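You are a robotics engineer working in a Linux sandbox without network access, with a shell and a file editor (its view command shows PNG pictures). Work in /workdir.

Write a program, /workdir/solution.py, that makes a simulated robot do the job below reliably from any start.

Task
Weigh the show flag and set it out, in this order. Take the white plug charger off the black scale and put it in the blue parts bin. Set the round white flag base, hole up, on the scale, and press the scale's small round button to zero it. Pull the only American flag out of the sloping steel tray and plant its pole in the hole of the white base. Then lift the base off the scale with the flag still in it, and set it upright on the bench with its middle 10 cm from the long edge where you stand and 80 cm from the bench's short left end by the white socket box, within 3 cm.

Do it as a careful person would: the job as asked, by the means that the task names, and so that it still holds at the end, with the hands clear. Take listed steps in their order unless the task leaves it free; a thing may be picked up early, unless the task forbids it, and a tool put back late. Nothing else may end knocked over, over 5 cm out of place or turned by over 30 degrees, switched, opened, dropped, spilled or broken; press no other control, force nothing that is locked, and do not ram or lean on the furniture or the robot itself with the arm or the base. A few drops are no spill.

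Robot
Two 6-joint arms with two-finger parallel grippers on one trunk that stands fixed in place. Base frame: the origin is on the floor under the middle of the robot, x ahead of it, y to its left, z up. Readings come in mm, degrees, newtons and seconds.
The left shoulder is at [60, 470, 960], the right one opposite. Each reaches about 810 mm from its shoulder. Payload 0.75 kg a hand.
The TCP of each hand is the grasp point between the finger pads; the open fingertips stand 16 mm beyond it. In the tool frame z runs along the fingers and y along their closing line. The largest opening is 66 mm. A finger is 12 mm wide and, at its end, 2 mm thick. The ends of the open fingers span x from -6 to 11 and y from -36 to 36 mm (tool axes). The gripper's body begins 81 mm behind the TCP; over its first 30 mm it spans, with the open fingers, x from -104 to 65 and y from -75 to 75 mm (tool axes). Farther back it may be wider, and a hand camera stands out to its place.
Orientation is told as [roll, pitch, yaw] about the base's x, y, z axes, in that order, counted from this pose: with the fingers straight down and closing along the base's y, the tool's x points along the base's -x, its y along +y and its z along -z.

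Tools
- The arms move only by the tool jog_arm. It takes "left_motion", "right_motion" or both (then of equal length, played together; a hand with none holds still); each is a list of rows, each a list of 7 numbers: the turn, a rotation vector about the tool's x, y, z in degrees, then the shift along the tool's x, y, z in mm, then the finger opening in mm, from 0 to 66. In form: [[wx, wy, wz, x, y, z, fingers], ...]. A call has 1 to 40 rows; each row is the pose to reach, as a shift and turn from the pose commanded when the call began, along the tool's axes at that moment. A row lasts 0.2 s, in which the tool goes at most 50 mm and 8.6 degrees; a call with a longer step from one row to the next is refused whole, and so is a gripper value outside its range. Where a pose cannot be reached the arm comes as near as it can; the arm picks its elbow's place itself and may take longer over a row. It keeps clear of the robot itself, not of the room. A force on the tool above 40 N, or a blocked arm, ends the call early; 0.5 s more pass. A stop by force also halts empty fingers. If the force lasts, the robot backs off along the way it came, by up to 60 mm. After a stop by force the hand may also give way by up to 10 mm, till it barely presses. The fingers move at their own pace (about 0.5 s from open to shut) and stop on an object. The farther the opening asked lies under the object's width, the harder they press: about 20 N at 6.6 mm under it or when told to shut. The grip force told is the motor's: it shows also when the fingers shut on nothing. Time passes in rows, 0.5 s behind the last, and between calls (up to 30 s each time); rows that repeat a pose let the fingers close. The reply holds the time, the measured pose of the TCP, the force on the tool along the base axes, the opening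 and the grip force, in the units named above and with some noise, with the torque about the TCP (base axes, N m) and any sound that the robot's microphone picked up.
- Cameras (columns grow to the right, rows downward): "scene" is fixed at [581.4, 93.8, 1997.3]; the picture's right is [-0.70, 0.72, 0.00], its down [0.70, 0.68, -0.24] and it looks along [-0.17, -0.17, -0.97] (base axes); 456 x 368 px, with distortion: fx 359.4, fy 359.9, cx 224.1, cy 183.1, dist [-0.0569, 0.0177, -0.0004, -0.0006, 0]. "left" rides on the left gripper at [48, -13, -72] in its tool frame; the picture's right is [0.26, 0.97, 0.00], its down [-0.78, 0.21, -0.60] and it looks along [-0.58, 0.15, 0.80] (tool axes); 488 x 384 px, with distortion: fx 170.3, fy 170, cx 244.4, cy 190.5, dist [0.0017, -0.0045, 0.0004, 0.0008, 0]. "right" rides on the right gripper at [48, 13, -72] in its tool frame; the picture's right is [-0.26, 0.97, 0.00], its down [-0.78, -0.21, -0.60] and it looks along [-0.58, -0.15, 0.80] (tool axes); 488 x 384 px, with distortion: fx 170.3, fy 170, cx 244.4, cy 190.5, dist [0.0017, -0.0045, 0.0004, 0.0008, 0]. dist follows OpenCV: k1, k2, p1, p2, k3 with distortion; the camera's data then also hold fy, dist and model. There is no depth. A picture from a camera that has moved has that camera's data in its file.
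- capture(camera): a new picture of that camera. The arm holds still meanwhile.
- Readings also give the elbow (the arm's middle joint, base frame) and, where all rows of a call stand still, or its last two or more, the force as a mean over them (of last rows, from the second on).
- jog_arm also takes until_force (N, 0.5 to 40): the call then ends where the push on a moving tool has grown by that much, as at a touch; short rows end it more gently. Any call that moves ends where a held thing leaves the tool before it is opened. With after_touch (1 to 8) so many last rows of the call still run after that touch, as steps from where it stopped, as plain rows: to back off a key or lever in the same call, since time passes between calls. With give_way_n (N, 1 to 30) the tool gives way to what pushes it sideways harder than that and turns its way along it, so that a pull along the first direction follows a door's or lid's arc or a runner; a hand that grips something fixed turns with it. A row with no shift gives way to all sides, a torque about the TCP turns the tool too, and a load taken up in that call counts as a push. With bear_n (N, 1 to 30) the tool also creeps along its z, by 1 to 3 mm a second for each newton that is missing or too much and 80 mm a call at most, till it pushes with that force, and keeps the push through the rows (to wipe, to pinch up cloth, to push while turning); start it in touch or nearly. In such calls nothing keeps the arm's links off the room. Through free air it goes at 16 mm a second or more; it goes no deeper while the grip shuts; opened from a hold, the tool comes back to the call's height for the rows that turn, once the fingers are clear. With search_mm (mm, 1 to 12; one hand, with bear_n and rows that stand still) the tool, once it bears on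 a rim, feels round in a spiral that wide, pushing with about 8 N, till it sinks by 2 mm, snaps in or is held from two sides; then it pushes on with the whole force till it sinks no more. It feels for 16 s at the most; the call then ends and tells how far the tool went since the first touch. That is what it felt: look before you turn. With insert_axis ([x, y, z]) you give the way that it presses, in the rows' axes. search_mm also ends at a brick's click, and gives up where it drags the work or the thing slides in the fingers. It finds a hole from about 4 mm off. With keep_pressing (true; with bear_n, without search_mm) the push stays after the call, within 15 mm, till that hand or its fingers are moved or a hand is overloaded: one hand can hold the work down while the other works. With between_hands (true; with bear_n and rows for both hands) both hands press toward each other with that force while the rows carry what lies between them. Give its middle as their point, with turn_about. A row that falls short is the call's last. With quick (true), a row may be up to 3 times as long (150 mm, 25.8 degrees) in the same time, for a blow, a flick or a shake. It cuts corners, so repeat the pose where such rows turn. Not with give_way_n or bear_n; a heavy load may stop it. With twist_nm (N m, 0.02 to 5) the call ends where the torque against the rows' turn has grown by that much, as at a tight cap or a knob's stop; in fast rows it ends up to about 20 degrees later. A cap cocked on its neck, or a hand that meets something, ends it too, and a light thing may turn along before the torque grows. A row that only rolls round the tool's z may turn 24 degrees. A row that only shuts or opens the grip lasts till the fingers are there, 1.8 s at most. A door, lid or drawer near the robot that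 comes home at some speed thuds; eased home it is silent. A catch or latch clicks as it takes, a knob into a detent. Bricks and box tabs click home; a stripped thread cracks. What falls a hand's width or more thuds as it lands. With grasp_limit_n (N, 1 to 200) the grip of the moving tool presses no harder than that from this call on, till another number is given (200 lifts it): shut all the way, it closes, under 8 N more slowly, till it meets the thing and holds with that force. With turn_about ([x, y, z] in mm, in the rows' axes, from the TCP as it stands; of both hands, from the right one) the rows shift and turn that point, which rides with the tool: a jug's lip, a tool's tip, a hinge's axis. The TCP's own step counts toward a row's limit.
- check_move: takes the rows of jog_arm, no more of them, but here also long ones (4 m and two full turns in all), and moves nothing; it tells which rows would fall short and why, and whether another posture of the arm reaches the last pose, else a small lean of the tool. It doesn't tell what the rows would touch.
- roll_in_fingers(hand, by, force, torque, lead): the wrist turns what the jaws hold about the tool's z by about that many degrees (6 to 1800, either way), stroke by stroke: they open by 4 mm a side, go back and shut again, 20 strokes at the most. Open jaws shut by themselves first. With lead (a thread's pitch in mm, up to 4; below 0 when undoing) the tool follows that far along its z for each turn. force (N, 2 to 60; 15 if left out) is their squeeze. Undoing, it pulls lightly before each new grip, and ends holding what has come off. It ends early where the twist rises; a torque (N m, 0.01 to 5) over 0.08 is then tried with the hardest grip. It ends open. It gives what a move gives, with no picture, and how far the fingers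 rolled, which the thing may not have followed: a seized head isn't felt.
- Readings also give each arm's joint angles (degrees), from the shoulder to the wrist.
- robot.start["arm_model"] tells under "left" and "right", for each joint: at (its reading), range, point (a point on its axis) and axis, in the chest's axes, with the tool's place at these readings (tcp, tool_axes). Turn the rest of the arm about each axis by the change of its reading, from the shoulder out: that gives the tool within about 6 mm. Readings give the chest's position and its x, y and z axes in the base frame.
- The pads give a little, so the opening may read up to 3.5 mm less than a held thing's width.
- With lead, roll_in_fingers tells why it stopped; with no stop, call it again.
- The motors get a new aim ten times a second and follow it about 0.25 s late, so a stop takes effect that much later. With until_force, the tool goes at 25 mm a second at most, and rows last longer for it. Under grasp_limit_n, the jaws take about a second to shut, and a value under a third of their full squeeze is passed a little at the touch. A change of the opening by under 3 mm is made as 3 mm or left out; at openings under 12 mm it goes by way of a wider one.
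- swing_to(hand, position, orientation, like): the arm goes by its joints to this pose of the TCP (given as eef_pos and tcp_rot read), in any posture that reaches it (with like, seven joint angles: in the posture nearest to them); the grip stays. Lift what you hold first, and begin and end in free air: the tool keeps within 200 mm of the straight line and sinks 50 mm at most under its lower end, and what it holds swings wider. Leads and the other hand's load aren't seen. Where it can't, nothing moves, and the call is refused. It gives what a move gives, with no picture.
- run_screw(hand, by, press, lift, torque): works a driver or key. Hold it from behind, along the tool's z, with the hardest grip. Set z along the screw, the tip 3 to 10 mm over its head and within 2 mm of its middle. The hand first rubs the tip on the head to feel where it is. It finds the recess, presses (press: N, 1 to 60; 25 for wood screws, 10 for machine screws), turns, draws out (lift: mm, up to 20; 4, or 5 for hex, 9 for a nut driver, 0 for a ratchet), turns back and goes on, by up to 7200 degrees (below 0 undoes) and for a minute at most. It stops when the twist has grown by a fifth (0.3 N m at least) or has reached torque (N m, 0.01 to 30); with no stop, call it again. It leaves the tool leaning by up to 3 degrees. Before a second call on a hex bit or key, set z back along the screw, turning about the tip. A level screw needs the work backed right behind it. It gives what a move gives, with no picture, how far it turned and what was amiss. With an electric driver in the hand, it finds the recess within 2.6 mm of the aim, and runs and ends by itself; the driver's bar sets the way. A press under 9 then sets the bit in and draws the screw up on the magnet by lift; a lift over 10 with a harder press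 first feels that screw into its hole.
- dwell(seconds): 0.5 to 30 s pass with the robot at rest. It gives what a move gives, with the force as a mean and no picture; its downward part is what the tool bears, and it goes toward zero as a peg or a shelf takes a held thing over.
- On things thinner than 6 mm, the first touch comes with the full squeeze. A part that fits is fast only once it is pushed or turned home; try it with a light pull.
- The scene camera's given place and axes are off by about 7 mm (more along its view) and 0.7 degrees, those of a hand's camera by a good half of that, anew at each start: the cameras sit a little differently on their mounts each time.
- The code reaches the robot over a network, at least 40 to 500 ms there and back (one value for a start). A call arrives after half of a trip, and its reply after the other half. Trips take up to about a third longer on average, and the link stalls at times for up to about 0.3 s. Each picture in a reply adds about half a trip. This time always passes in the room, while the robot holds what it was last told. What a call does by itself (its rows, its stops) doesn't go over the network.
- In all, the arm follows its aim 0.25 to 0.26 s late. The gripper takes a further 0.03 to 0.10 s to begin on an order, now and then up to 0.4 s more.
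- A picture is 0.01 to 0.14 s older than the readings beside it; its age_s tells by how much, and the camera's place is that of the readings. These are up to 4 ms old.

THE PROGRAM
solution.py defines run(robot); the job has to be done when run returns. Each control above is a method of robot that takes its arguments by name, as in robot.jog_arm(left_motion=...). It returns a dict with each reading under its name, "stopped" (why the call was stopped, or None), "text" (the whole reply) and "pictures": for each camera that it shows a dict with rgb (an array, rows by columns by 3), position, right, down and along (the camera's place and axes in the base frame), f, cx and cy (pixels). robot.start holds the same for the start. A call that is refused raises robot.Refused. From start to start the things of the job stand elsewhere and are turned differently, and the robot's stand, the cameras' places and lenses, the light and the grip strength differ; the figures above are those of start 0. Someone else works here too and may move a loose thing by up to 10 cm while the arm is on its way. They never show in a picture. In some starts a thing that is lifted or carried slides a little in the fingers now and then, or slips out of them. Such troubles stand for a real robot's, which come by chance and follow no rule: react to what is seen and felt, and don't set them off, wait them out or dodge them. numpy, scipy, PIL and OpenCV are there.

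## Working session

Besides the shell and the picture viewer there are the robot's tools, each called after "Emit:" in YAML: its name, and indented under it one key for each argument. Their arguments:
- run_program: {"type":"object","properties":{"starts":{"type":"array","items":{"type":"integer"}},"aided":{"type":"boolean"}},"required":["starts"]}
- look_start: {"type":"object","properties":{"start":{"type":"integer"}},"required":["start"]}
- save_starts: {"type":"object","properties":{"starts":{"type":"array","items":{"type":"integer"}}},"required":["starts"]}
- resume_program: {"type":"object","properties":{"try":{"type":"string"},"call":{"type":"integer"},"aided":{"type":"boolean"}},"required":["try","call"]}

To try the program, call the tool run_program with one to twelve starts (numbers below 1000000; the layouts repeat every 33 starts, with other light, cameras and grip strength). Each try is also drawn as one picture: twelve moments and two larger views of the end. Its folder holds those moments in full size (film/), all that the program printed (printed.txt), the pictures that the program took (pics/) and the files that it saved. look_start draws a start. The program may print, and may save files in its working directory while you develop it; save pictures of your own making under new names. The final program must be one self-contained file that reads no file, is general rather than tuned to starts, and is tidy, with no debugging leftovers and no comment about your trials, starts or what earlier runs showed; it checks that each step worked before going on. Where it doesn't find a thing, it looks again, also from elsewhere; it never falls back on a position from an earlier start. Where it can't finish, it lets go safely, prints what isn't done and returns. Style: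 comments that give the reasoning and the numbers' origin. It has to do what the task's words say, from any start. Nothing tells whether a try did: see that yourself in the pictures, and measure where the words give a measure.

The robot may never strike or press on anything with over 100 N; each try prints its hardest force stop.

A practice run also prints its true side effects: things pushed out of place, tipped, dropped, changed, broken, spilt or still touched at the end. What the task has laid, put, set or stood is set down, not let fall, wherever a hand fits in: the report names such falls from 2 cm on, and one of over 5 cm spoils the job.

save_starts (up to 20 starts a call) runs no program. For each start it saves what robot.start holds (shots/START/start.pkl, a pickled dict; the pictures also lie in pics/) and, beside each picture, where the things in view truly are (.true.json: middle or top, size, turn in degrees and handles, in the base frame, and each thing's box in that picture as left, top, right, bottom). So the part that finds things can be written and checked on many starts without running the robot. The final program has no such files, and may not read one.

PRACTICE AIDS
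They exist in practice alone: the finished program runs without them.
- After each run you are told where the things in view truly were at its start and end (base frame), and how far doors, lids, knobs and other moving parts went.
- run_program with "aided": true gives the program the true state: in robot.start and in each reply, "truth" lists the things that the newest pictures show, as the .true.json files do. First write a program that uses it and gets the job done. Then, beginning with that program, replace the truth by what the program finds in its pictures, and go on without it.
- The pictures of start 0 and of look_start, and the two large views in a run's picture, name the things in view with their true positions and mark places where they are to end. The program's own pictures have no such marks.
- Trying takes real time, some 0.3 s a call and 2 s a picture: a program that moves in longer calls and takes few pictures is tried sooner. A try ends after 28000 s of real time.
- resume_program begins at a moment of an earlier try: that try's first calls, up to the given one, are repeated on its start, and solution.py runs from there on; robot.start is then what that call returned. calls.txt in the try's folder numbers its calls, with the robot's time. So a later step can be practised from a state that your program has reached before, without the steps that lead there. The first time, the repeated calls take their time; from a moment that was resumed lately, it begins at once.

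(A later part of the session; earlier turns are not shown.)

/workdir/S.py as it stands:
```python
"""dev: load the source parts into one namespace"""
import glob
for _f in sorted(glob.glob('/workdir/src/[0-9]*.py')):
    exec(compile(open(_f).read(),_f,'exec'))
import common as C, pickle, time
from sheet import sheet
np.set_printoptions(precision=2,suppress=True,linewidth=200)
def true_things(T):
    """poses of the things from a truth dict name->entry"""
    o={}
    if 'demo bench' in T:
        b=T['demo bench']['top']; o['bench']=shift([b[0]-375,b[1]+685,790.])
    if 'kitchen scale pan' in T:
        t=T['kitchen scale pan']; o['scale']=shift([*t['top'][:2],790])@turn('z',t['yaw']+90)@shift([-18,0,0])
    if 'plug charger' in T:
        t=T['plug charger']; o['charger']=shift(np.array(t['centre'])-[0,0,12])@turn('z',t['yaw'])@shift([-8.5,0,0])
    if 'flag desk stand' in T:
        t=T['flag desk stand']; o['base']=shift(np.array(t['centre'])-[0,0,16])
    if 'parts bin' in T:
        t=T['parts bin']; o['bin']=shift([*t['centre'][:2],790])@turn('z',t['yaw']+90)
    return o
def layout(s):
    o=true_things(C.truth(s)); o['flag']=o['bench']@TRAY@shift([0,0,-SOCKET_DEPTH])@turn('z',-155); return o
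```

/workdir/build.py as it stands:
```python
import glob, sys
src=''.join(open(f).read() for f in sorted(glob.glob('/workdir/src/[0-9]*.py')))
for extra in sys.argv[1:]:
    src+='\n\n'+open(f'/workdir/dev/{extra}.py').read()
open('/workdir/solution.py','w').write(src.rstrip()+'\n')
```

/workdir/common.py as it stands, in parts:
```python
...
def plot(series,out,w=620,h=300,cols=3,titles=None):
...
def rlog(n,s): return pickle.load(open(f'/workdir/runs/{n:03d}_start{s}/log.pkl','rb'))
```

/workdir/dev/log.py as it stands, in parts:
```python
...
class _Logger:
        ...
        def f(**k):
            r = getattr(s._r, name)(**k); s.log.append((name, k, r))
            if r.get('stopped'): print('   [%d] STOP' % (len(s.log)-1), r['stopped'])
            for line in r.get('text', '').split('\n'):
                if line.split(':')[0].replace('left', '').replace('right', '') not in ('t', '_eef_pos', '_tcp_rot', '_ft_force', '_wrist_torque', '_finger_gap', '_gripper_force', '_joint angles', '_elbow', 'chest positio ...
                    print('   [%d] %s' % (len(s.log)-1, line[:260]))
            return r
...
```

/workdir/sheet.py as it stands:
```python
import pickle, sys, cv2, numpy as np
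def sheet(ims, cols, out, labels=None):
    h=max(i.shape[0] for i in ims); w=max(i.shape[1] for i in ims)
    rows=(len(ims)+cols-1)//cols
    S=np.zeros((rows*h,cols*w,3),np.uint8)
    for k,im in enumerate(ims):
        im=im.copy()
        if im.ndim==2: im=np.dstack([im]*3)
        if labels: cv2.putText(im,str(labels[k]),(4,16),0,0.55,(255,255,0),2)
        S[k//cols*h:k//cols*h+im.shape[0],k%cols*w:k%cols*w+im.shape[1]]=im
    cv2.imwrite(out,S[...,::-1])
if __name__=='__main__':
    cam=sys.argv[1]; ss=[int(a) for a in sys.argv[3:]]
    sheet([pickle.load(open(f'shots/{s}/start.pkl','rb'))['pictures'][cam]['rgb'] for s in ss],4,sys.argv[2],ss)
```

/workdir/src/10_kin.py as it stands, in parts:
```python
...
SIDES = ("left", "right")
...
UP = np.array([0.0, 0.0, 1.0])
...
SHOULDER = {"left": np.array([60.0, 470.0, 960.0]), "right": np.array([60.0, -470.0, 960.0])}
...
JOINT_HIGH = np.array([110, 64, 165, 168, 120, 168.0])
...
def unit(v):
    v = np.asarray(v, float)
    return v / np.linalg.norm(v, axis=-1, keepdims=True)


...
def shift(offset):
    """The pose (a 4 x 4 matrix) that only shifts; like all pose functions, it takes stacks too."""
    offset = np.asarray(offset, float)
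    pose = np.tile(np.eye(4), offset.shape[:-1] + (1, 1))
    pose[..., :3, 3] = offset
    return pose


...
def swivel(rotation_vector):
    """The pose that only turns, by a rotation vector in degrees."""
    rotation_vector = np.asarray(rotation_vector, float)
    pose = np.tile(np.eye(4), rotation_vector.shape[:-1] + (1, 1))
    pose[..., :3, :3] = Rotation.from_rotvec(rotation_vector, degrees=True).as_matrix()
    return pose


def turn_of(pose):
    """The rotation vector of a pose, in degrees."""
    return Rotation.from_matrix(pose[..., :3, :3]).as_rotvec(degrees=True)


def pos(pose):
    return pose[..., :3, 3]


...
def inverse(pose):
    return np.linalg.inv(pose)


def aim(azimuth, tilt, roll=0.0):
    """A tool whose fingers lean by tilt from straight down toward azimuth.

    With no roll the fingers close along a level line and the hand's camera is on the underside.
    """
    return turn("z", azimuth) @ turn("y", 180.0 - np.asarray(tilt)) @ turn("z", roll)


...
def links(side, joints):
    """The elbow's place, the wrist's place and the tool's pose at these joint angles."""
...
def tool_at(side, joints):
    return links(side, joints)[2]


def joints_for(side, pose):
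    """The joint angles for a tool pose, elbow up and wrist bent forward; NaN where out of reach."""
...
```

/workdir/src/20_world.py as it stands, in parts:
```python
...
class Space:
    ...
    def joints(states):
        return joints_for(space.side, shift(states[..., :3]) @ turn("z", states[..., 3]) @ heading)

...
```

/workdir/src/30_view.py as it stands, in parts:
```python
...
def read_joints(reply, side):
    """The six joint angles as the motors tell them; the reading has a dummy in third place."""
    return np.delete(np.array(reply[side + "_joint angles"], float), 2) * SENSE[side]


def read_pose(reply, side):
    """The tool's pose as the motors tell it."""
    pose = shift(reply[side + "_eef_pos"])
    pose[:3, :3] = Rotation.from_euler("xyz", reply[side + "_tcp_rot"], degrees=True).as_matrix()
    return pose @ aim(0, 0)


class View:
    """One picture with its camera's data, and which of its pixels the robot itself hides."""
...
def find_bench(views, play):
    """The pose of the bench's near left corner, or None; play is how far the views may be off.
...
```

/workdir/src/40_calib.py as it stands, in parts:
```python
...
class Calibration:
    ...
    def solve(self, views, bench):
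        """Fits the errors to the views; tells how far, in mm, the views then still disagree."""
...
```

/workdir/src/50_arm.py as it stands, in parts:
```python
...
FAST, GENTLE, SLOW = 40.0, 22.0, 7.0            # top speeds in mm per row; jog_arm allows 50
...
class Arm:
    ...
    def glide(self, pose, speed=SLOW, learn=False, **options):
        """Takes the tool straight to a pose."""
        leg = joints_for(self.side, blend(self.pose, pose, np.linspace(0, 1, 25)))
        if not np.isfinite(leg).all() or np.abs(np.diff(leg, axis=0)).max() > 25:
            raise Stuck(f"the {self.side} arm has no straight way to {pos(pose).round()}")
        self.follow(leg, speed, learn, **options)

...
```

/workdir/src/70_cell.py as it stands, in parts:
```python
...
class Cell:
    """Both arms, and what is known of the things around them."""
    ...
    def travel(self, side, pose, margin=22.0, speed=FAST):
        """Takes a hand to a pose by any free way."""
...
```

View /workdir/runs/008_start2/film.png

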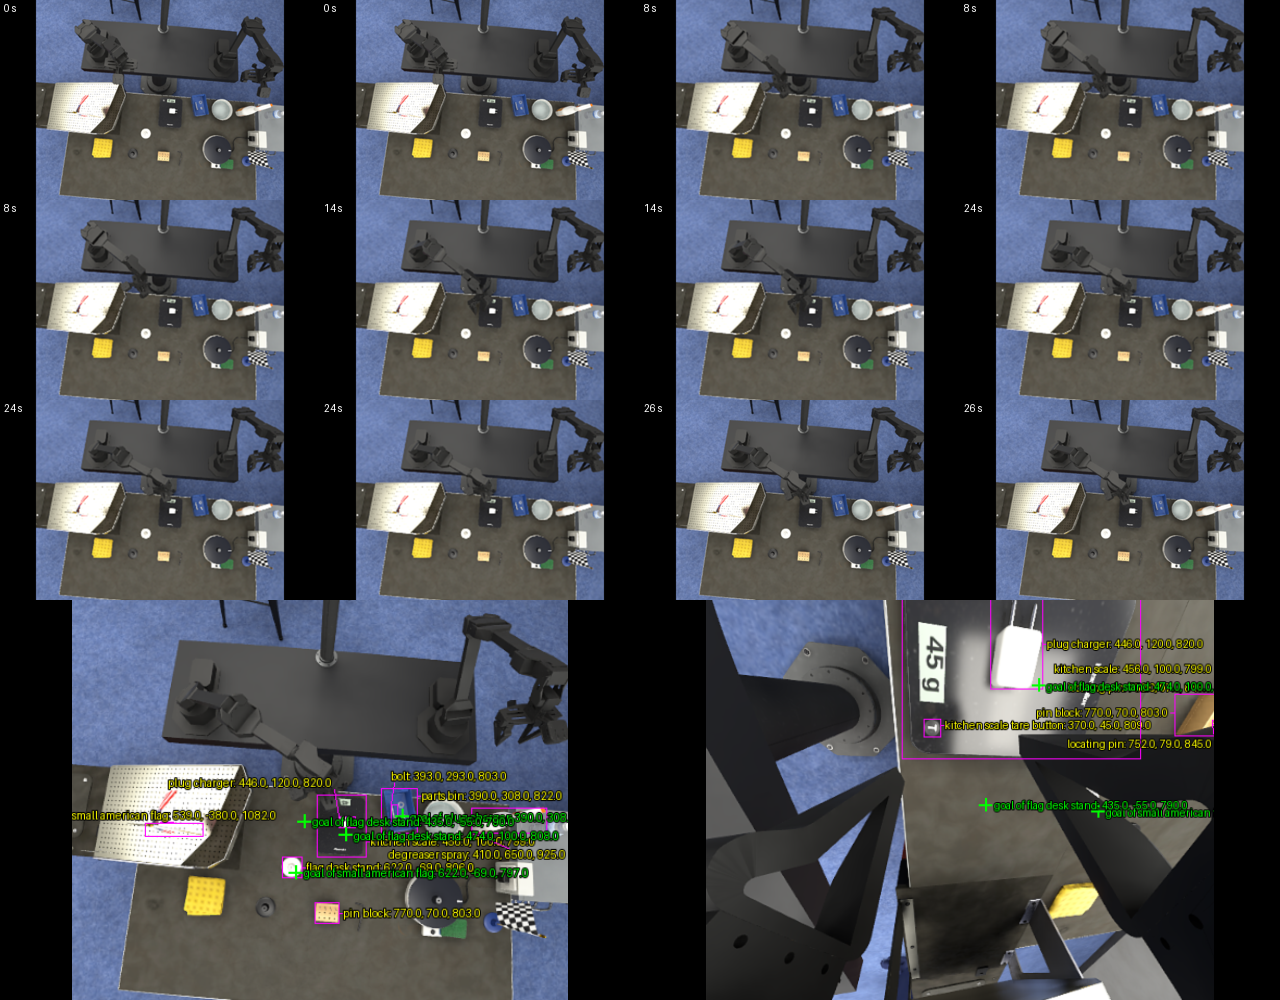

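```bash
cd /workdir && cat > fr.py <<'E'
from S import *
def jac(side,q):
    T=tool_at(side,q); d=tool_at(side,q+np.eye(6)*1e-3)
    return np.c_[(pos(d)-pos(T))/1000,np.radians(turn_of(d@inverse(T)))].T/np.radians(1e-3)
def torques(L):
    prev={s:read_joints(L[0][2],s) for s in SIDES}; out=[]
    for i,(n,k,r) in enumerate(L):
        if n!='jog_arm': continue
        s='left' if 'left_motion' in k else 'right'; q=read_joints(r,s)
        w=np.r_[r[s+'_ft_force'],r[s+'_wrist_torque']]; out.append((i,s,q,q-prev[s],jac(s,q).T@w,w)); prev[s]=q
    return out
if __name__=='__main__':
  for s in (0,2):
    for i,side,q,dq,t,w in torques(C.rlog(8,s))[:45]: print(side[0],q[1:3].round(),dq.round(),t.round(2),np.linalg.norm(w[:3]).round())
E
python fr.py
```

```text
l [-38.  95.] [ 70. -56.  57.  -0. -25.  60.] [-0.15 -0.61 -3.62 -0.22 -1.44 -0.05] 13.0
r [-23.  94.] [ 12.  -4.   3.  -8. -19.  38.] [-0.   -0.48 -4.91 -0.33 -2.73 -0.05] 17.0
r [-33. 124.] [ 49.  -9.  30.  47. -52.  74.] [-1.03 -0.19 -4.55  0.43 -2.16 -0.09] 15.0
r [-28. 128.] [  5.   5.   4. -66.  -0.  -2.] [-0.43 -2.63 -3.23 -0.43 -0.81  0.08] 8.0
r [-27. 132.] [   5.    0.    4.   -6.   -7. -177.] [-0.85 -2.41 -2.99 -0.45 -0.52  0.12] 7.0
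r [-27. 133.] [  0.   0.   1.   1.  -1. -17.] [ 0.13 -1.14 -0.38 -0.03  0.4  -0.02] 5.0
r [ -7. 107.] [ -2.  20. -26. -16. -17. -52.] [-0.77 -0.05  4.28  0.22  1.94 -0.04] 15.0
r [ 12. 105.] [  6.  19.  -2.  -7.  39. -10.] [-2.11  0.14  4.55  0.96  2.5  -0.02] 16.0
r [26. 76.] [-14.  14. -29.  49.  -1.  25.] [-0.12  1.72  6.41  0.06  4.24 -0.04] 22.0
r [35. 65.] [  9.   9. -12. -26.  -1. 101.] [-2.48  1.82  6.41  0.63  4.74  0.06] 25.0
r [21. 93.] [ -7. -13.  28.  16. -26.  91.] [ 0.28  0.87 -4.75 -0.07 -2.54  0.08] 21.0
r [24. 54.] [-16.   3. -39.   5. -12.  33.] [-1.04  0.43  4.72 -0.04  2.58 -0.05] 29.0
r [36. 48.] [ 0. 12. -6. -1. 48. 23.] [-1.86  3.78  7.96 -0.06  5.98 -0.06] 33.0
r [46. 34.] [   7.   10.  -13.   15.   21. -112.] [ 0.25  4.88  8.24 -0.17  7.07  0.01] 37.0
r [47. 49.] [ 21.   1.  14. -44.   7. 109.] [ 0.5  -1.49 -1.06 -0.17 -0.5  -0.06] 3.0
r [42. 35.] [ -28.   -5.  -14.   55.  -60. -203.] [ 1.23  5.44  3.74 -0.04  1.77 -0.03] 7.0
r [42. 34.] [-0. -0. -1.  0. -0. -1.] [1.28 5.61 4.49 0.   2.07 0.04] 13.0
r [50. 38.] [ -4.   8.   4.  19.  34. -67.] [ 1.37 -1.74  0.34  0.31  1.35  0.02] 11.0
r [29. 60.] [ 11. -20.  22. -28.  -5.   8.] [-0.85 -1.14 -6.92  0.03 -5.27  0.01] 31.0
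r [31. 74.] [ 16.   2.  14. -32. -22.  56.] [-0.04 -3.27 -3.56 -0.33 -1.21  0.06] 9.0
r [42. 57.] [ -7.  11. -17.  34.  -4. 107.] [ 0.61  1.41  5.94 -0.19  3.8  -0.12] 29.0
r [46. 42.] [-12.   4. -15.  -4.  47. -11.] [ 0.69  4.44  7.98  0.11  6.2  -0.  ] 33.0
r [49. 39.] [ 12.   4.  -4. -40.   1. -73.] [-1.79 -0.9   1.35 -0.16  2.41  0.08] 13.0
r [42. 40.] [ -9.  -7.   2.  31.   8. 174.] [ 0.85 -2.15 -6.75 -0.04 -6.34 -0.03] 34.0
r [41. 41.] [-2. -2.  1.  6.  1. 33.] [ 0.08  2.45 -0.49 -0.07 -2.24 -0.02] 11.0
r [36. 65.] [ 22.  -5.  24. -31. -33. -17.] [ 2.12  0.18 -6.02 -0.37 -4.92  0.07] 29.0
r [ 8. 86.] [ -18.  -28.   21.   30.    3. -136.] [ 0.41  0.17 -4.32  0.06 -3.19 -0.01] 17.0
r [ 5. 94.] [ 11.  -2.   8. -39. -47. -22.] [ 1.98  2.66 -3.44 -0.05 -1.82  0.03] 22.0
r [ 14. 105.] [ 10.   9.  10. -15.  32.   2.] [-0.3  -2.64 -2.64 -0.68 -0.58  0.09] 6.0
r [-27. 123.] [ -6. -41.  18.  10. -31. 113.] [ 0.71  0.34 -4.3  -0.19 -1.56  0.05] 15.0
r [-32. 138.] [ 4. -5. 15.  2. 23. 52.] [ 0.73  0.72 -2.42 -0.48 -1.81 -0.12] 11.0
r [-38.  95.] [ -84.   -7.  -43.   44.   63. -141.] [0.28 1.7  2.84 0.3  0.26 0.08] 10.0
l [-31. 125.] [ 10.   7.  30. -26.  -5. -82.] [-0.3  -0.91 -1.4  -0.49  0.84  0.01] 7.0
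l [-24. 140.] [ 10.   8.  15. -22. -27. -24.] [ 0.01 -0.88 -1.99 -0.62  0.16  0.1 ] 6.0
l [-18. 138.] [-15.   5.  -2.   9. -10.  52.] [-0.74  0.1   2.7   0.51  2.05 -0.03] 9.0
l [-22. 129.] [-26.  -4.  -9.  26. -44.  22.] [-0.51  2.89  2.86  0.07  1.3   0.06] 6.0
l [-11. 133.] [-9. 11.  4. 11. 13. 38.] [-0.02 -1.11 -0.4   0.06 -0.15  0.05] 3.0
l [ -7. 110.] [ -2.   4. -23.   2. -12.  74.] [-0.37  0.29  3.95  0.01  2.03  0.06] 13.0
l [  5. 108.] [ 5. 12. -1. -2. 51. 37.] [ 0.04 -0.2   2.18  0.14  1.16  0.03] 8.0
l [ 10. 100.] [   7.    5.   -9.   -3.    9. -178.] [-0.17  1.15  4.5  -0.06  2.32 -0.01] 13.0
l [10. 99.] [  1.   1.  -1.   0.   1. -15.] [-0.39  0.01  2.23 -0.1   1.5   0.02] 8.0
l [24. 80.] [-36.  13. -19.   4. -12.  73.] [ 0.65  0.96  4.86  0.08  3.49 -0.03] 16.0
l [  5. 114.] [-13. -18.  34.  18. -35. -56.] [-0.34  0.58 -4.16  0.14 -2.14 -0.06] 16.0
l [30. 74.] [-22.  25. -39.  22.  60.  43.] [ 2.71  0.47  4.23 -0.89  3.   -0.06] 18.0
l [41. 52.] [  37.   10.  -22.  -44.   -4. -130.] [-0.69  2.24  6.01  0.01  4.83  0.08] 24.0
l [-38.  95.] [ 10. -22.  14.   0. -16.  -1.] [-0.39 -0.49 -3.26 -0.39 -1.28 -0.05] 12.0
r [15. 85.] [  6.   5.  36. -18. -51.  75.] [-0.1  -2.79 -2.7  -0.4  -0.42 -0.  ] 8.0
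r [38. 68.] [  4.  23. -17. -32. -23. -78.] [-2.53  0.06  4.7   0.85  4.05  0.11] 22.0
r [45. 41.] [  9.   7. -27.  31.  38. -28.] [-2.33  2.8   5.7  -0.16  4.8   0.02] 26.0
r [50. 34.] [ -8.   5.  -7.  16.   2. 120.] [ 0.59 -1.41 -1.37  0.04 -0.78 -0.05] 5.0
r [48. 36.] [-3. -1.  2.  4. -4. -7.] [-0.59  2.81  5.8  -0.11  5.2  -0.02] 27.0
```

```bash
cd /workdir && cat >> fr.py <<'E'
def track(L):
    cmd={}; out=[]
    for i,(n,k,r) in enumerate(L):
        if n=='swing_to':
            T=shift(k['position']); T[:3,:3]=Rotation.from_euler('xyz',k['orientation'],degrees=True).as_matrix(); s=k['hand']; cmd[s]=T@aim(0,0)
        elif n=='jog_arm':
            s='left' if 'left_motion' in k else 'right'; row=k[s+'_motion'][-1]
            if s not in cmd: continue
            cmd[s]=cmd[s]@shift(row[3:6])@swivel(row[:3])
            if r['stopped']: cmd[s]=read_pose(r,s); continue
        else: continue
        out.append((i,s,joints_for(s,read_pose(r,s)),joints_for(s,cmd[s]),np.r_[r[s+'_ft_force'],r[s+'_wrist_torque']]))
    return out
E
cat > /tmp/a.py <<'E'
import sys; sys.path.insert(0,'/workdir')
from fr import *
D=track(C.rlog(8,0))+track(C.rlog(8,2))+track(C.rlog(7,1))[::4]
J=np.array([jac(s,q) for _,s,q,qc,w in D]); lag=np.array([q-qc for _,s,q,qc,w in D]); F=np.array([d[4] for d in D])
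def oh(s,q):
    e,w,T=links(s,q); u=unit((w-SHOULDER[s])*[1,1,0]); return [(e-SHOULDER[s])@u,(w-e)@u,(pos(T)-w)@u]
O=np.array([oh(s,q) for _,s,q,qc,w in D])/300
def pred(x,mode):
    tau=lag*x[:6]; tau[:,1]-=O@x[6:9]; tau[:,2]-=O[:,1:]@x[9:11]; tau[:,4]-=O[:,2]*x[11]
    if mode=='pos': A=J[:,:3]; return np.linalg.solve(A@A.transpose(0,2,1)+x[12]**2*np.eye(3),A@tau[...,None])[...,0]
    A=J*np.array([1,1,1,*[x[13]]*3])[:,None]; return np.linalg.solve(A@A.transpose(0,2,1)+x[12]**2*np.eye(6),A@tau[...,None])[:,:3,0]
for mode in('pos','full'):
    r=least_squares(lambda x:(pred(x,mode)-F[:,:3]).ravel(),np.r_[np.ones(12),.02,.5],loss='soft_l1'); print(mode,r.x,r.fun.std(),np.median(abs(r.fun)),F[:,:3].std())
E
python /tmp/a.py
```

```text
pos [  4.38   3.34  10.64   6.97   5.16 -91.71   2.15   1.95   0.22   3.49   4.48  -4.46  -0.16   0.5 ] 5.5163772391142585 2.517931819499021 9.399743723884768
full [ 0.88  2.76  4.31 -0.3  -0.28 -0.41  1.89  1.82  1.19  1.26  0.89  0.83 -0.07  0.48] 5.00695872365098 1.9150655920428132 9.399743723884768
```

```bash
cd /workdir && cat > /tmp/a.py <<'E'
import sys; sys.path.insert(0,'/workdir')
from fr import *
D=track(C.rlog(7,1))[1:95]
F=np.array([d[4] for d in D]); q=np.array([d[2] for d in D]); qc=np.array([d[3] for d in D])
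J=np.array([jac(s,q) for _,s,q,qc,w in D]); tau=np.einsum('nij,ni->nj',J,F)
S=[[tau[:,j]] for j in range(6)]+[[(q-qc)[:,j]] for j in range(6)]+[[F[:,j]] for j in range(3)]
C.plot(S,'v/a.png',h=230,titles=[f'tau{j+1}' for j in range(6)]+[f'lag{j+1}' for j in range(6)]+['Fx','Fy','Fz'])
E
python /tmp/a.py
```

```text
(no output)
```

View /workdir/v/a.png

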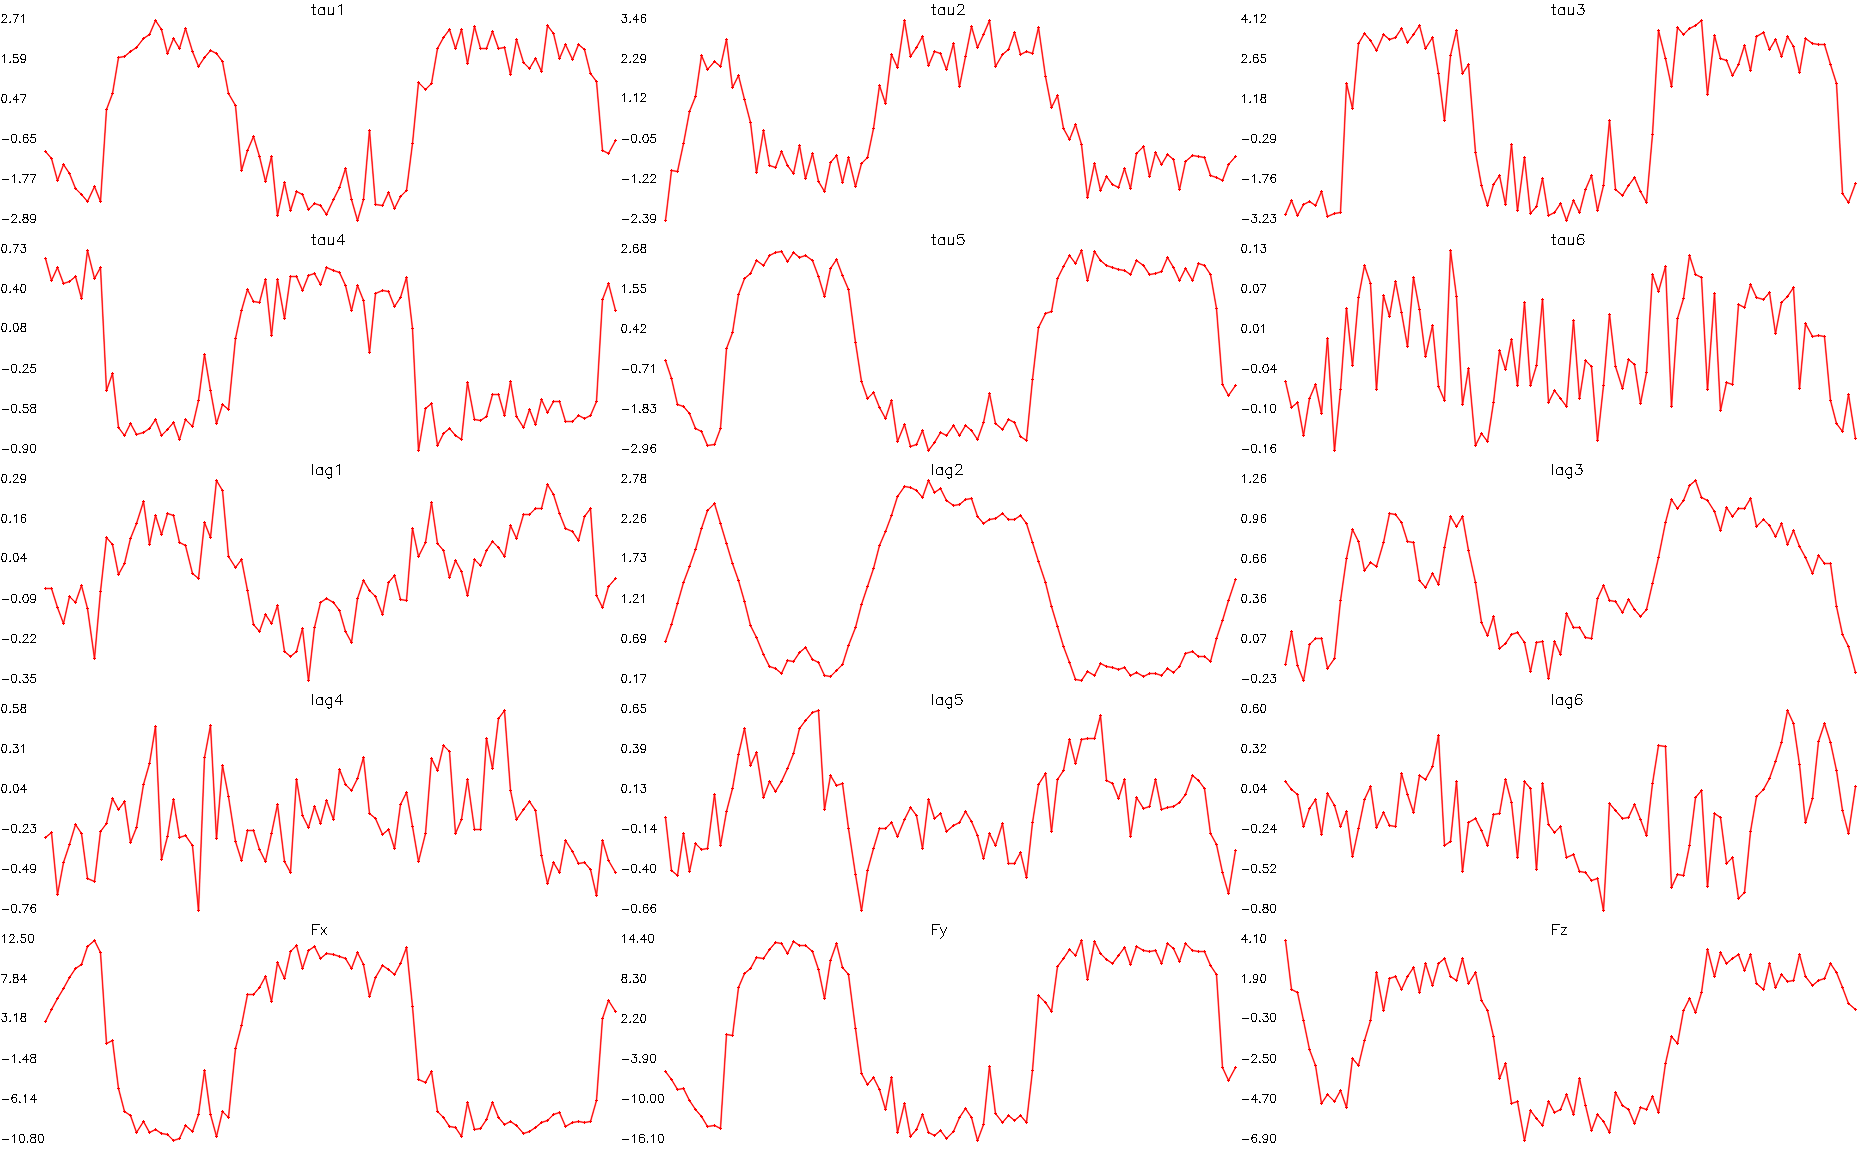

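```bash
cd /workdir && cat > dev/t2.py <<'E'
def run(robot):
    c = Cell(robot)
    scene = View('scene', robot.start['pictures']['scene'], robot.start)
    c.bench = find_bench([scene], 25)
    a = c.arms['left']
    def F(): return np.linalg.norm(c.link.reply['left_ft_force']).round()
    def tr(name, f):
        try: f(); print(name, 'F', F(), a.joints[1:5].round(1))
        except Interrupted as e: print(name, 'STOPPED', F(), a.joints[1:5].round(1), str(e)[10:100])
    for q5, q4 in ((25, 0), (30, 60), (70, 0)):
        for q3 in (45, 36, 29, 23):
            q = np.array([-30, 66 - q3 / 2 - (8 if q5 > 50 else 0) - 6, q3, q4, q5, -q4]); T = tool_at('left', q)
            q = np.minimum(q, JOINT_HIGH-1); T = tool_at('left', q)
            rad = unit((pos(T) - SHOULDER['left']) * [1, 1, 0])
            print('---', q, pos(T))
            tr('travel', lambda: c.travel('left', shift(-40 * rad) @ T, 30))
            for sp in (SLOW, GENTLE):
                tr('out %d' % sp, lambda: a.glide(T, sp))
                tr('up', lambda: a.glide(shift(25 * UP - 4 * rad) @ T, sp))
                tr('down', lambda: a.glide(T, sp))
                tr('in', lambda: a.glide(shift(-40 * rad) @ T, sp))
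E
python build.py t2 log
```

```text
(no output)
```

Emit:
run_program:
  starts: [2]
  aided: true

```text
start 2: the program ran to its end; ended at 47 s after 19 calls; force stops 0; side effects: none; picture: runs/009_start2/film.png
truly, at the start (base frame, mm): plug charger middle [446.0, 120.0, 820.0], turned 90.0 degrees; parts bin middle [390.0, 308.0, 822.0], turned 102.0 degrees; flag desk stand middle [622.0, -69.0, 806.0], turned 126.0 degrees; kitchen scale pan top [474.0, 100.0, 808.0], turned -90.0 degrees; kitchen scale tare button middle [370.0, 45.0, 809.0], slid to -0.0 (shut 0.0, open 2.0); small american flag middle [539.0, -380.0, 1082.0], turned -57.0 degrees; white stand's hole top [622.0, -69.0, 797.0], turned 126.0 degrees; demo bench top [710.0, 60.0, 790.0], turned 90.0 degrees; flag cloth middle [500.0, -428.0, 1110.0], its own corners [[541.0, -386.0, 1093.0], [463.0, -461.0, 1035.0], [428.0, -397.0, 1094.0], [540.0, -410.0, 1191.0]], 41% lying open; degreaser spray middle [410.0, 650.0, 925.0], turned -70.0 degrees; sponge bowl middle [410.0, 475.0, 815.0], turned 90.0 degrees; washer middle [361.0, 324.0, 795.0], turned -168.0 degrees; nut middle [405.0, 334.0, 798.0], turned -168.0 degrees; bolt middle [393.0, 293.0, 803.0], turned -168.0 degrees
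truly, at the end (base frame, mm): plug charger middle [446.0, 120.0, 820.0], turned 90.0 degrees; parts bin middle [390.0, 308.0, 822.0], turned 102.0 degrees; flag desk stand middle [622.0, -69.0, 806.0], turned 126.0 degrees; kitchen scale pan top [474.0, 100.0, 808.0], turned -90.0 degrees; kitchen scale tare button middle [370.0, 45.0, 809.0], slid to -0.0 (shut 0.0, open 2.0); small american flag middle [539.0, -380.0, 1082.0], turned -57.0 degrees; white stand's hole top [622.0, -69.0, 797.0], turned 126.0 degrees; demo bench top [710.0, 60.0, 790.0], turned 90.0 degrees; flag cloth middle [500.0, -428.0, 1110.0], its own corners [[541.0, -386.0, 1093.0], [463.0, -461.0, 1035.0], [428.0, -397.0, 1094.0], [540.0, -410.0, 1191.0]], 41% lying open; pin block middle [770.0, 70.0, 803.0], turned 90.0 degrees; hex key middle [780.0, 180.0, 792.0], turned 170.0 degrees; kitchen scale middle [456.0, 100.0, 799.0], turned -90.0 degrees
truly, parts that move: kitchen scale tare button slides from 0 (shut) to 2 (open) mm: -0 at the start, -0 to -0 on the way, -0 at the end; turntable plate turns from 0 (shut) to 360 (open) degrees: 0.3 at the start, 0.3 to 0.3 on the way, 0.3 at the end
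--- [-30.   37.5  45.    0.   25.    0. ] [ 681.68  111.07 1140.83]
travel F 17.0 [26.4 63.6 -0.  17.4]
out 7 F 29.0 [37.5 45.1 -0.5 25. ]
up F 27.0 [37.7 40.3  0.1 29.9]
down F 27.0 [37.6 45.1 -0.8 24.9]
in F 25.0 [27.1 63.4 -0.3 17.4]
out 22 F 28.0 [37.5 44.9 -0.1 25.4]
up F 28.0 [37.7 40.   0.1 30.2]
down F 27.0 [37.6 45.3 -0.2 24.7]
in F 25.0 [26.9 63.6  0.2 17.6]
--- [-30.  42.  36.   0.  25.   0.] [ 694.9   103.44 1160.53]
travel F 20.0 [29.4 58.   1.  15.6]
out 7 F 32.0 [42.3 35.6  0.1 25.3]
up F 31.0 [43.3 28.7 -0.5 31. ]
down F 37.0 [42.4 36.   0.2 25.2]
in F 27.0 [29.7 58.3 -1.5 15.4]
out 22 F 32.0 [42.  36.  -0.1 25.3]
up F 30.0 [43.5 27.9 -0.2 31.7]
down F 37.0 [42.8 35.4 -0.1 25.2]
in F 28.0 [30.1 57.4  0.5 16.1]
--- [-30.   45.5  29.    0.   25.    0. ] [ 702.47   99.07 1174.99]
Traceback (most recent call last):
  File "solution.py", line 961, in run
    try: _run(p)
         ~~~~^^^
  File "solution.py", line 936, in run
    tr('travel', lambda: c.travel('left', shift(-40 * rad) @ T, 30))
    ~~^^^^^^^^^^^^^^^^^^^^^^^^^^^^^^^^^^^^^^^^^^^^^^^^^^^^^^^^^^^^^^
  File "solution.py", line 928, in tr
    try: f(); print(name, 'F', F(), a.joints[1:5].round(1))
         ~^^
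  File "solution.py", line 936, in <lambda>
    tr('travel', lambda: c.travel('left', shift(-40 * rad) @ T, 30))
                         ~~~~~~~~^^^^^^^^^^^^^^^^^^^^^^^^^^^^^^^^^^
  File "solution.py", line 887, in travel
    raise Stuck(f"the {side} arm finds no free way to {pos(pose).round()}")
<run_path>.Stuck: the left arm finds no free way to [ 668.  119. 1175.]
calls 19 pics 0 cpu 0
```

```bash
cd /workdir && ls && cat build.py && wc -l src/*.py dev/*.py && cat src/10_kin.py
```

```text
S.py
allthings.py
ba1.py
ba2.py
ba3.py
ba5.pkl
build.py
cal1.py
common.py
dev
feas.py
fr.py
p5.pkl
p5b.pkl
pics
runs
sheet.py
shots
solution.py
src
start0
tab.py
v
import glob, sys
src=''.join(open(f).read() for f in sorted(glob.glob('/workdir/src/[0-9]*.py')))
for extra in sys.argv[1:]:
    src+='\n\n'+open(f'/workdir/dev/{extra}.py').read()
open('/workdir/solution.py','w').write(src.rstrip()+'\n')
  143 src/10_kin.py
  245 src/20_world.py
  138 src/30_view.py
  155 src/40_calib.py
  150 src/50_arm.py
   87 src/70_cell.py
   20 dev/e1.py
   25 dev/e2.py
   37 dev/e3.py
   21 dev/e4.py
   67 dev/lib0.py
   22 dev/log.py
   22 dev/t1.py
   21 dev/t2.py
 1153 total
import itertools
from dataclasses import dataclass

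import cv2
import numpy as np
from scipy.ndimage import maximum_filter
from scipy.optimize import least_squares
from scipy.spatial.distance import cdist
from scipy.spatial.transform import Rotation

# Lengths are in mm and angles in degrees, in the robot's base frame unless a comment says otherwise.
SIDES = ("left", "right")
OTHER = {"left": "right", "right": "left"}
UP = np.array([0.0, 0.0, 1.0])


class Stuck(Exception):
    """A step cannot be done, or did not work after its retries."""


# ---------------------------------------------------------------------------------------------
# Poses and the arms' kinematics
# ---------------------------------------------------------------------------------------------

# Link lengths, joint senses and ranges as robot.start["arm_model"] gives them.
SHOULDER = {"left": np.array([60.0, 470.0, 960.0]), "right": np.array([60.0, -470.0, 960.0])}
SENSE = {"left": np.array([-1, 1, 1, -1, 1, -1.0]), "right": np.ones(6)}
UPPER_ARM, FOREARM, HAND = np.array([59.55, 0.0, 300.0]), 300.0, 199.8
# The ranges used for planning keep 6 degrees off the joints' ends, and keep the elbow and the wrist
# bent: stretched out, either one is singular and the arm no longer follows a straight line.
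JOINT_LOW = np.array([-110, -95, 21, -168, 14, -168.0])
JOINT_HIGH = np.array([110, 64, 165, 168, 120, 168.0])
# About how far the hand's outer parts travel for one degree of each joint, in mm.
JOINT_LEVER = np.array([10, 10, 7, 3, 3.5, 2.0])


def unit(v):
    v = np.asarray(v, float)
    return v / np.linalg.norm(v, axis=-1, keepdims=True)


def wrap(degrees, period=360):
    return (degrees + period / 2) % period - period / 2


def bearing(v):
    """The direction of a vector on the floor plan, from x toward y."""
    return np.degrees(np.arctan2(v[..., 1], v[..., 0]))


def shift(offset):
    """The pose (a 4 x 4 matrix) that only shifts; like all pose functions, it takes stacks too."""
    offset = np.asarray(offset, float)
    pose = np.tile(np.eye(4), offset.shape[:-1] + (1, 1))
    pose[..., :3, 3] = offset
    return pose


def turn(axis, degrees):
    """The pose that only turns, about the axis "x", "y" or "z"."""
    angle = np.radians(degrees)
    i, j = {"x": (1, 2), "y": (2, 0), "z": (0, 1)}[axis]
    pose = np.tile(np.eye(4), np.shape(angle) + (1, 1))
    pose[..., i, i] = pose[..., j, j] = np.cos(angle)
    pose[..., j, i], pose[..., i, j] = np.sin(angle), -np.sin(angle)
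    return pose


def swivel(rotation_vector):
    """The pose that only turns, by a rotation vector in degrees."""
    rotation_vector = np.asarray(rotation_vector, float)
    pose = np.tile(np.eye(4), rotation_vector.shape[:-1] + (1, 1))
    pose[..., :3, :3] = Rotation.from_rotvec(rotation_vector, degrees=True).as_matrix()
    return pose


def turn_of(pose):
    """The rotation vector of a pose, in degrees."""
    return Rotation.from_matrix(pose[..., :3, :3]).as_rotvec(degrees=True)


def pos(pose):
    return pose[..., :3, 3]


def apply(pose, points):
    """Points (n x 3) given in a pose's own axes, in the axes that the pose is given in."""
    return np.asarray(points, float) @ np.swapaxes(pose[..., :3, :3], -1, -2) + pos(pose)[..., None, :]


def inverse(pose):
    return np.linalg.inv(pose)


def aim(azimuth, tilt, roll=0.0):
    """A tool whose fingers lean by tilt from straight down toward azimuth.

    With no roll the fingers close along a level line and the hand's camera is on the underside.
    """
    return turn("z", azimuth) @ turn("y", 180.0 - np.asarray(tilt)) @ turn("z", roll)


def blend(first, last, shares):
    """Poses on the straight way from one pose to another."""
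    shares = np.asarray(shares, float)[:, None]
    poses = first @ swivel(shares * turn_of(inverse(first) @ last))
    poses[:, :3, 3] = pos(first) + shares * (pos(last) - pos(first))
    return poses


def links(side, joints):
    """The elbow's place, the wrist's place and the tool's pose at these joint angles."""
    q = np.moveaxis(np.asarray(joints, float), -1, 0)
    elbow = shift(SHOULDER[side]) @ turn("z", q[0]) @ turn("y", q[1]) @ shift(UPPER_ARM)
    wrist = elbow @ turn("y", q[2]) @ shift(FOREARM * UP)
    tool = wrist @ turn("z", q[3]) @ turn("y", q[4]) @ turn("z", q[5]) @ shift(HAND * UP)
    return pos(elbow), pos(wrist), tool


def tool_at(side, joints):
    return links(side, joints)[2]


def joints_for(side, pose):
    """The joint angles for a tool pose, elbow up and wrist bent forward; NaN where out of reach."""
    wrist = pos(pose) - HAND * pose[..., :3, 2] - SHOULDER[side]
    upper, crank = np.linalg.norm(UPPER_ARM), np.degrees(np.arctan2(UPPER_ARM[0], UPPER_ARM[2]))
    span = np.linalg.norm(wrist, axis=-1)
    with np.errstate(invalid="ignore"):
        bend = np.degrees(np.arccos((span ** 2 - upper ** 2 - FOREARM ** 2) / (2 * upper * FOREARM)))
        rise = np.degrees(np.arccos((span ** 2 + upper ** 2 - FOREARM ** 2) / (2 * upper * span)))
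        waist, elbow = bearing(wrist), bend + crank
        shoulder = np.degrees(np.arccos(wrist[..., 2] / span)) - rise - crank
    hand = turn("y", -shoulder - elbow) @ turn("z", -waist) @ pose
    pitch = np.degrees(np.arccos(np.clip(hand[..., 2, 2], -1, 1)))
    roll = np.degrees(np.arctan2(hand[..., 2, 1], -hand[..., 2, 0]))
    return np.stack([waist, shoulder, elbow, bearing(hand[..., :3, 2]), pitch, roll], -1)


def in_range(joints):
    return np.all((joints >= JOINT_LOW) & (joints <= JOINT_HIGH), axis=-1)
```

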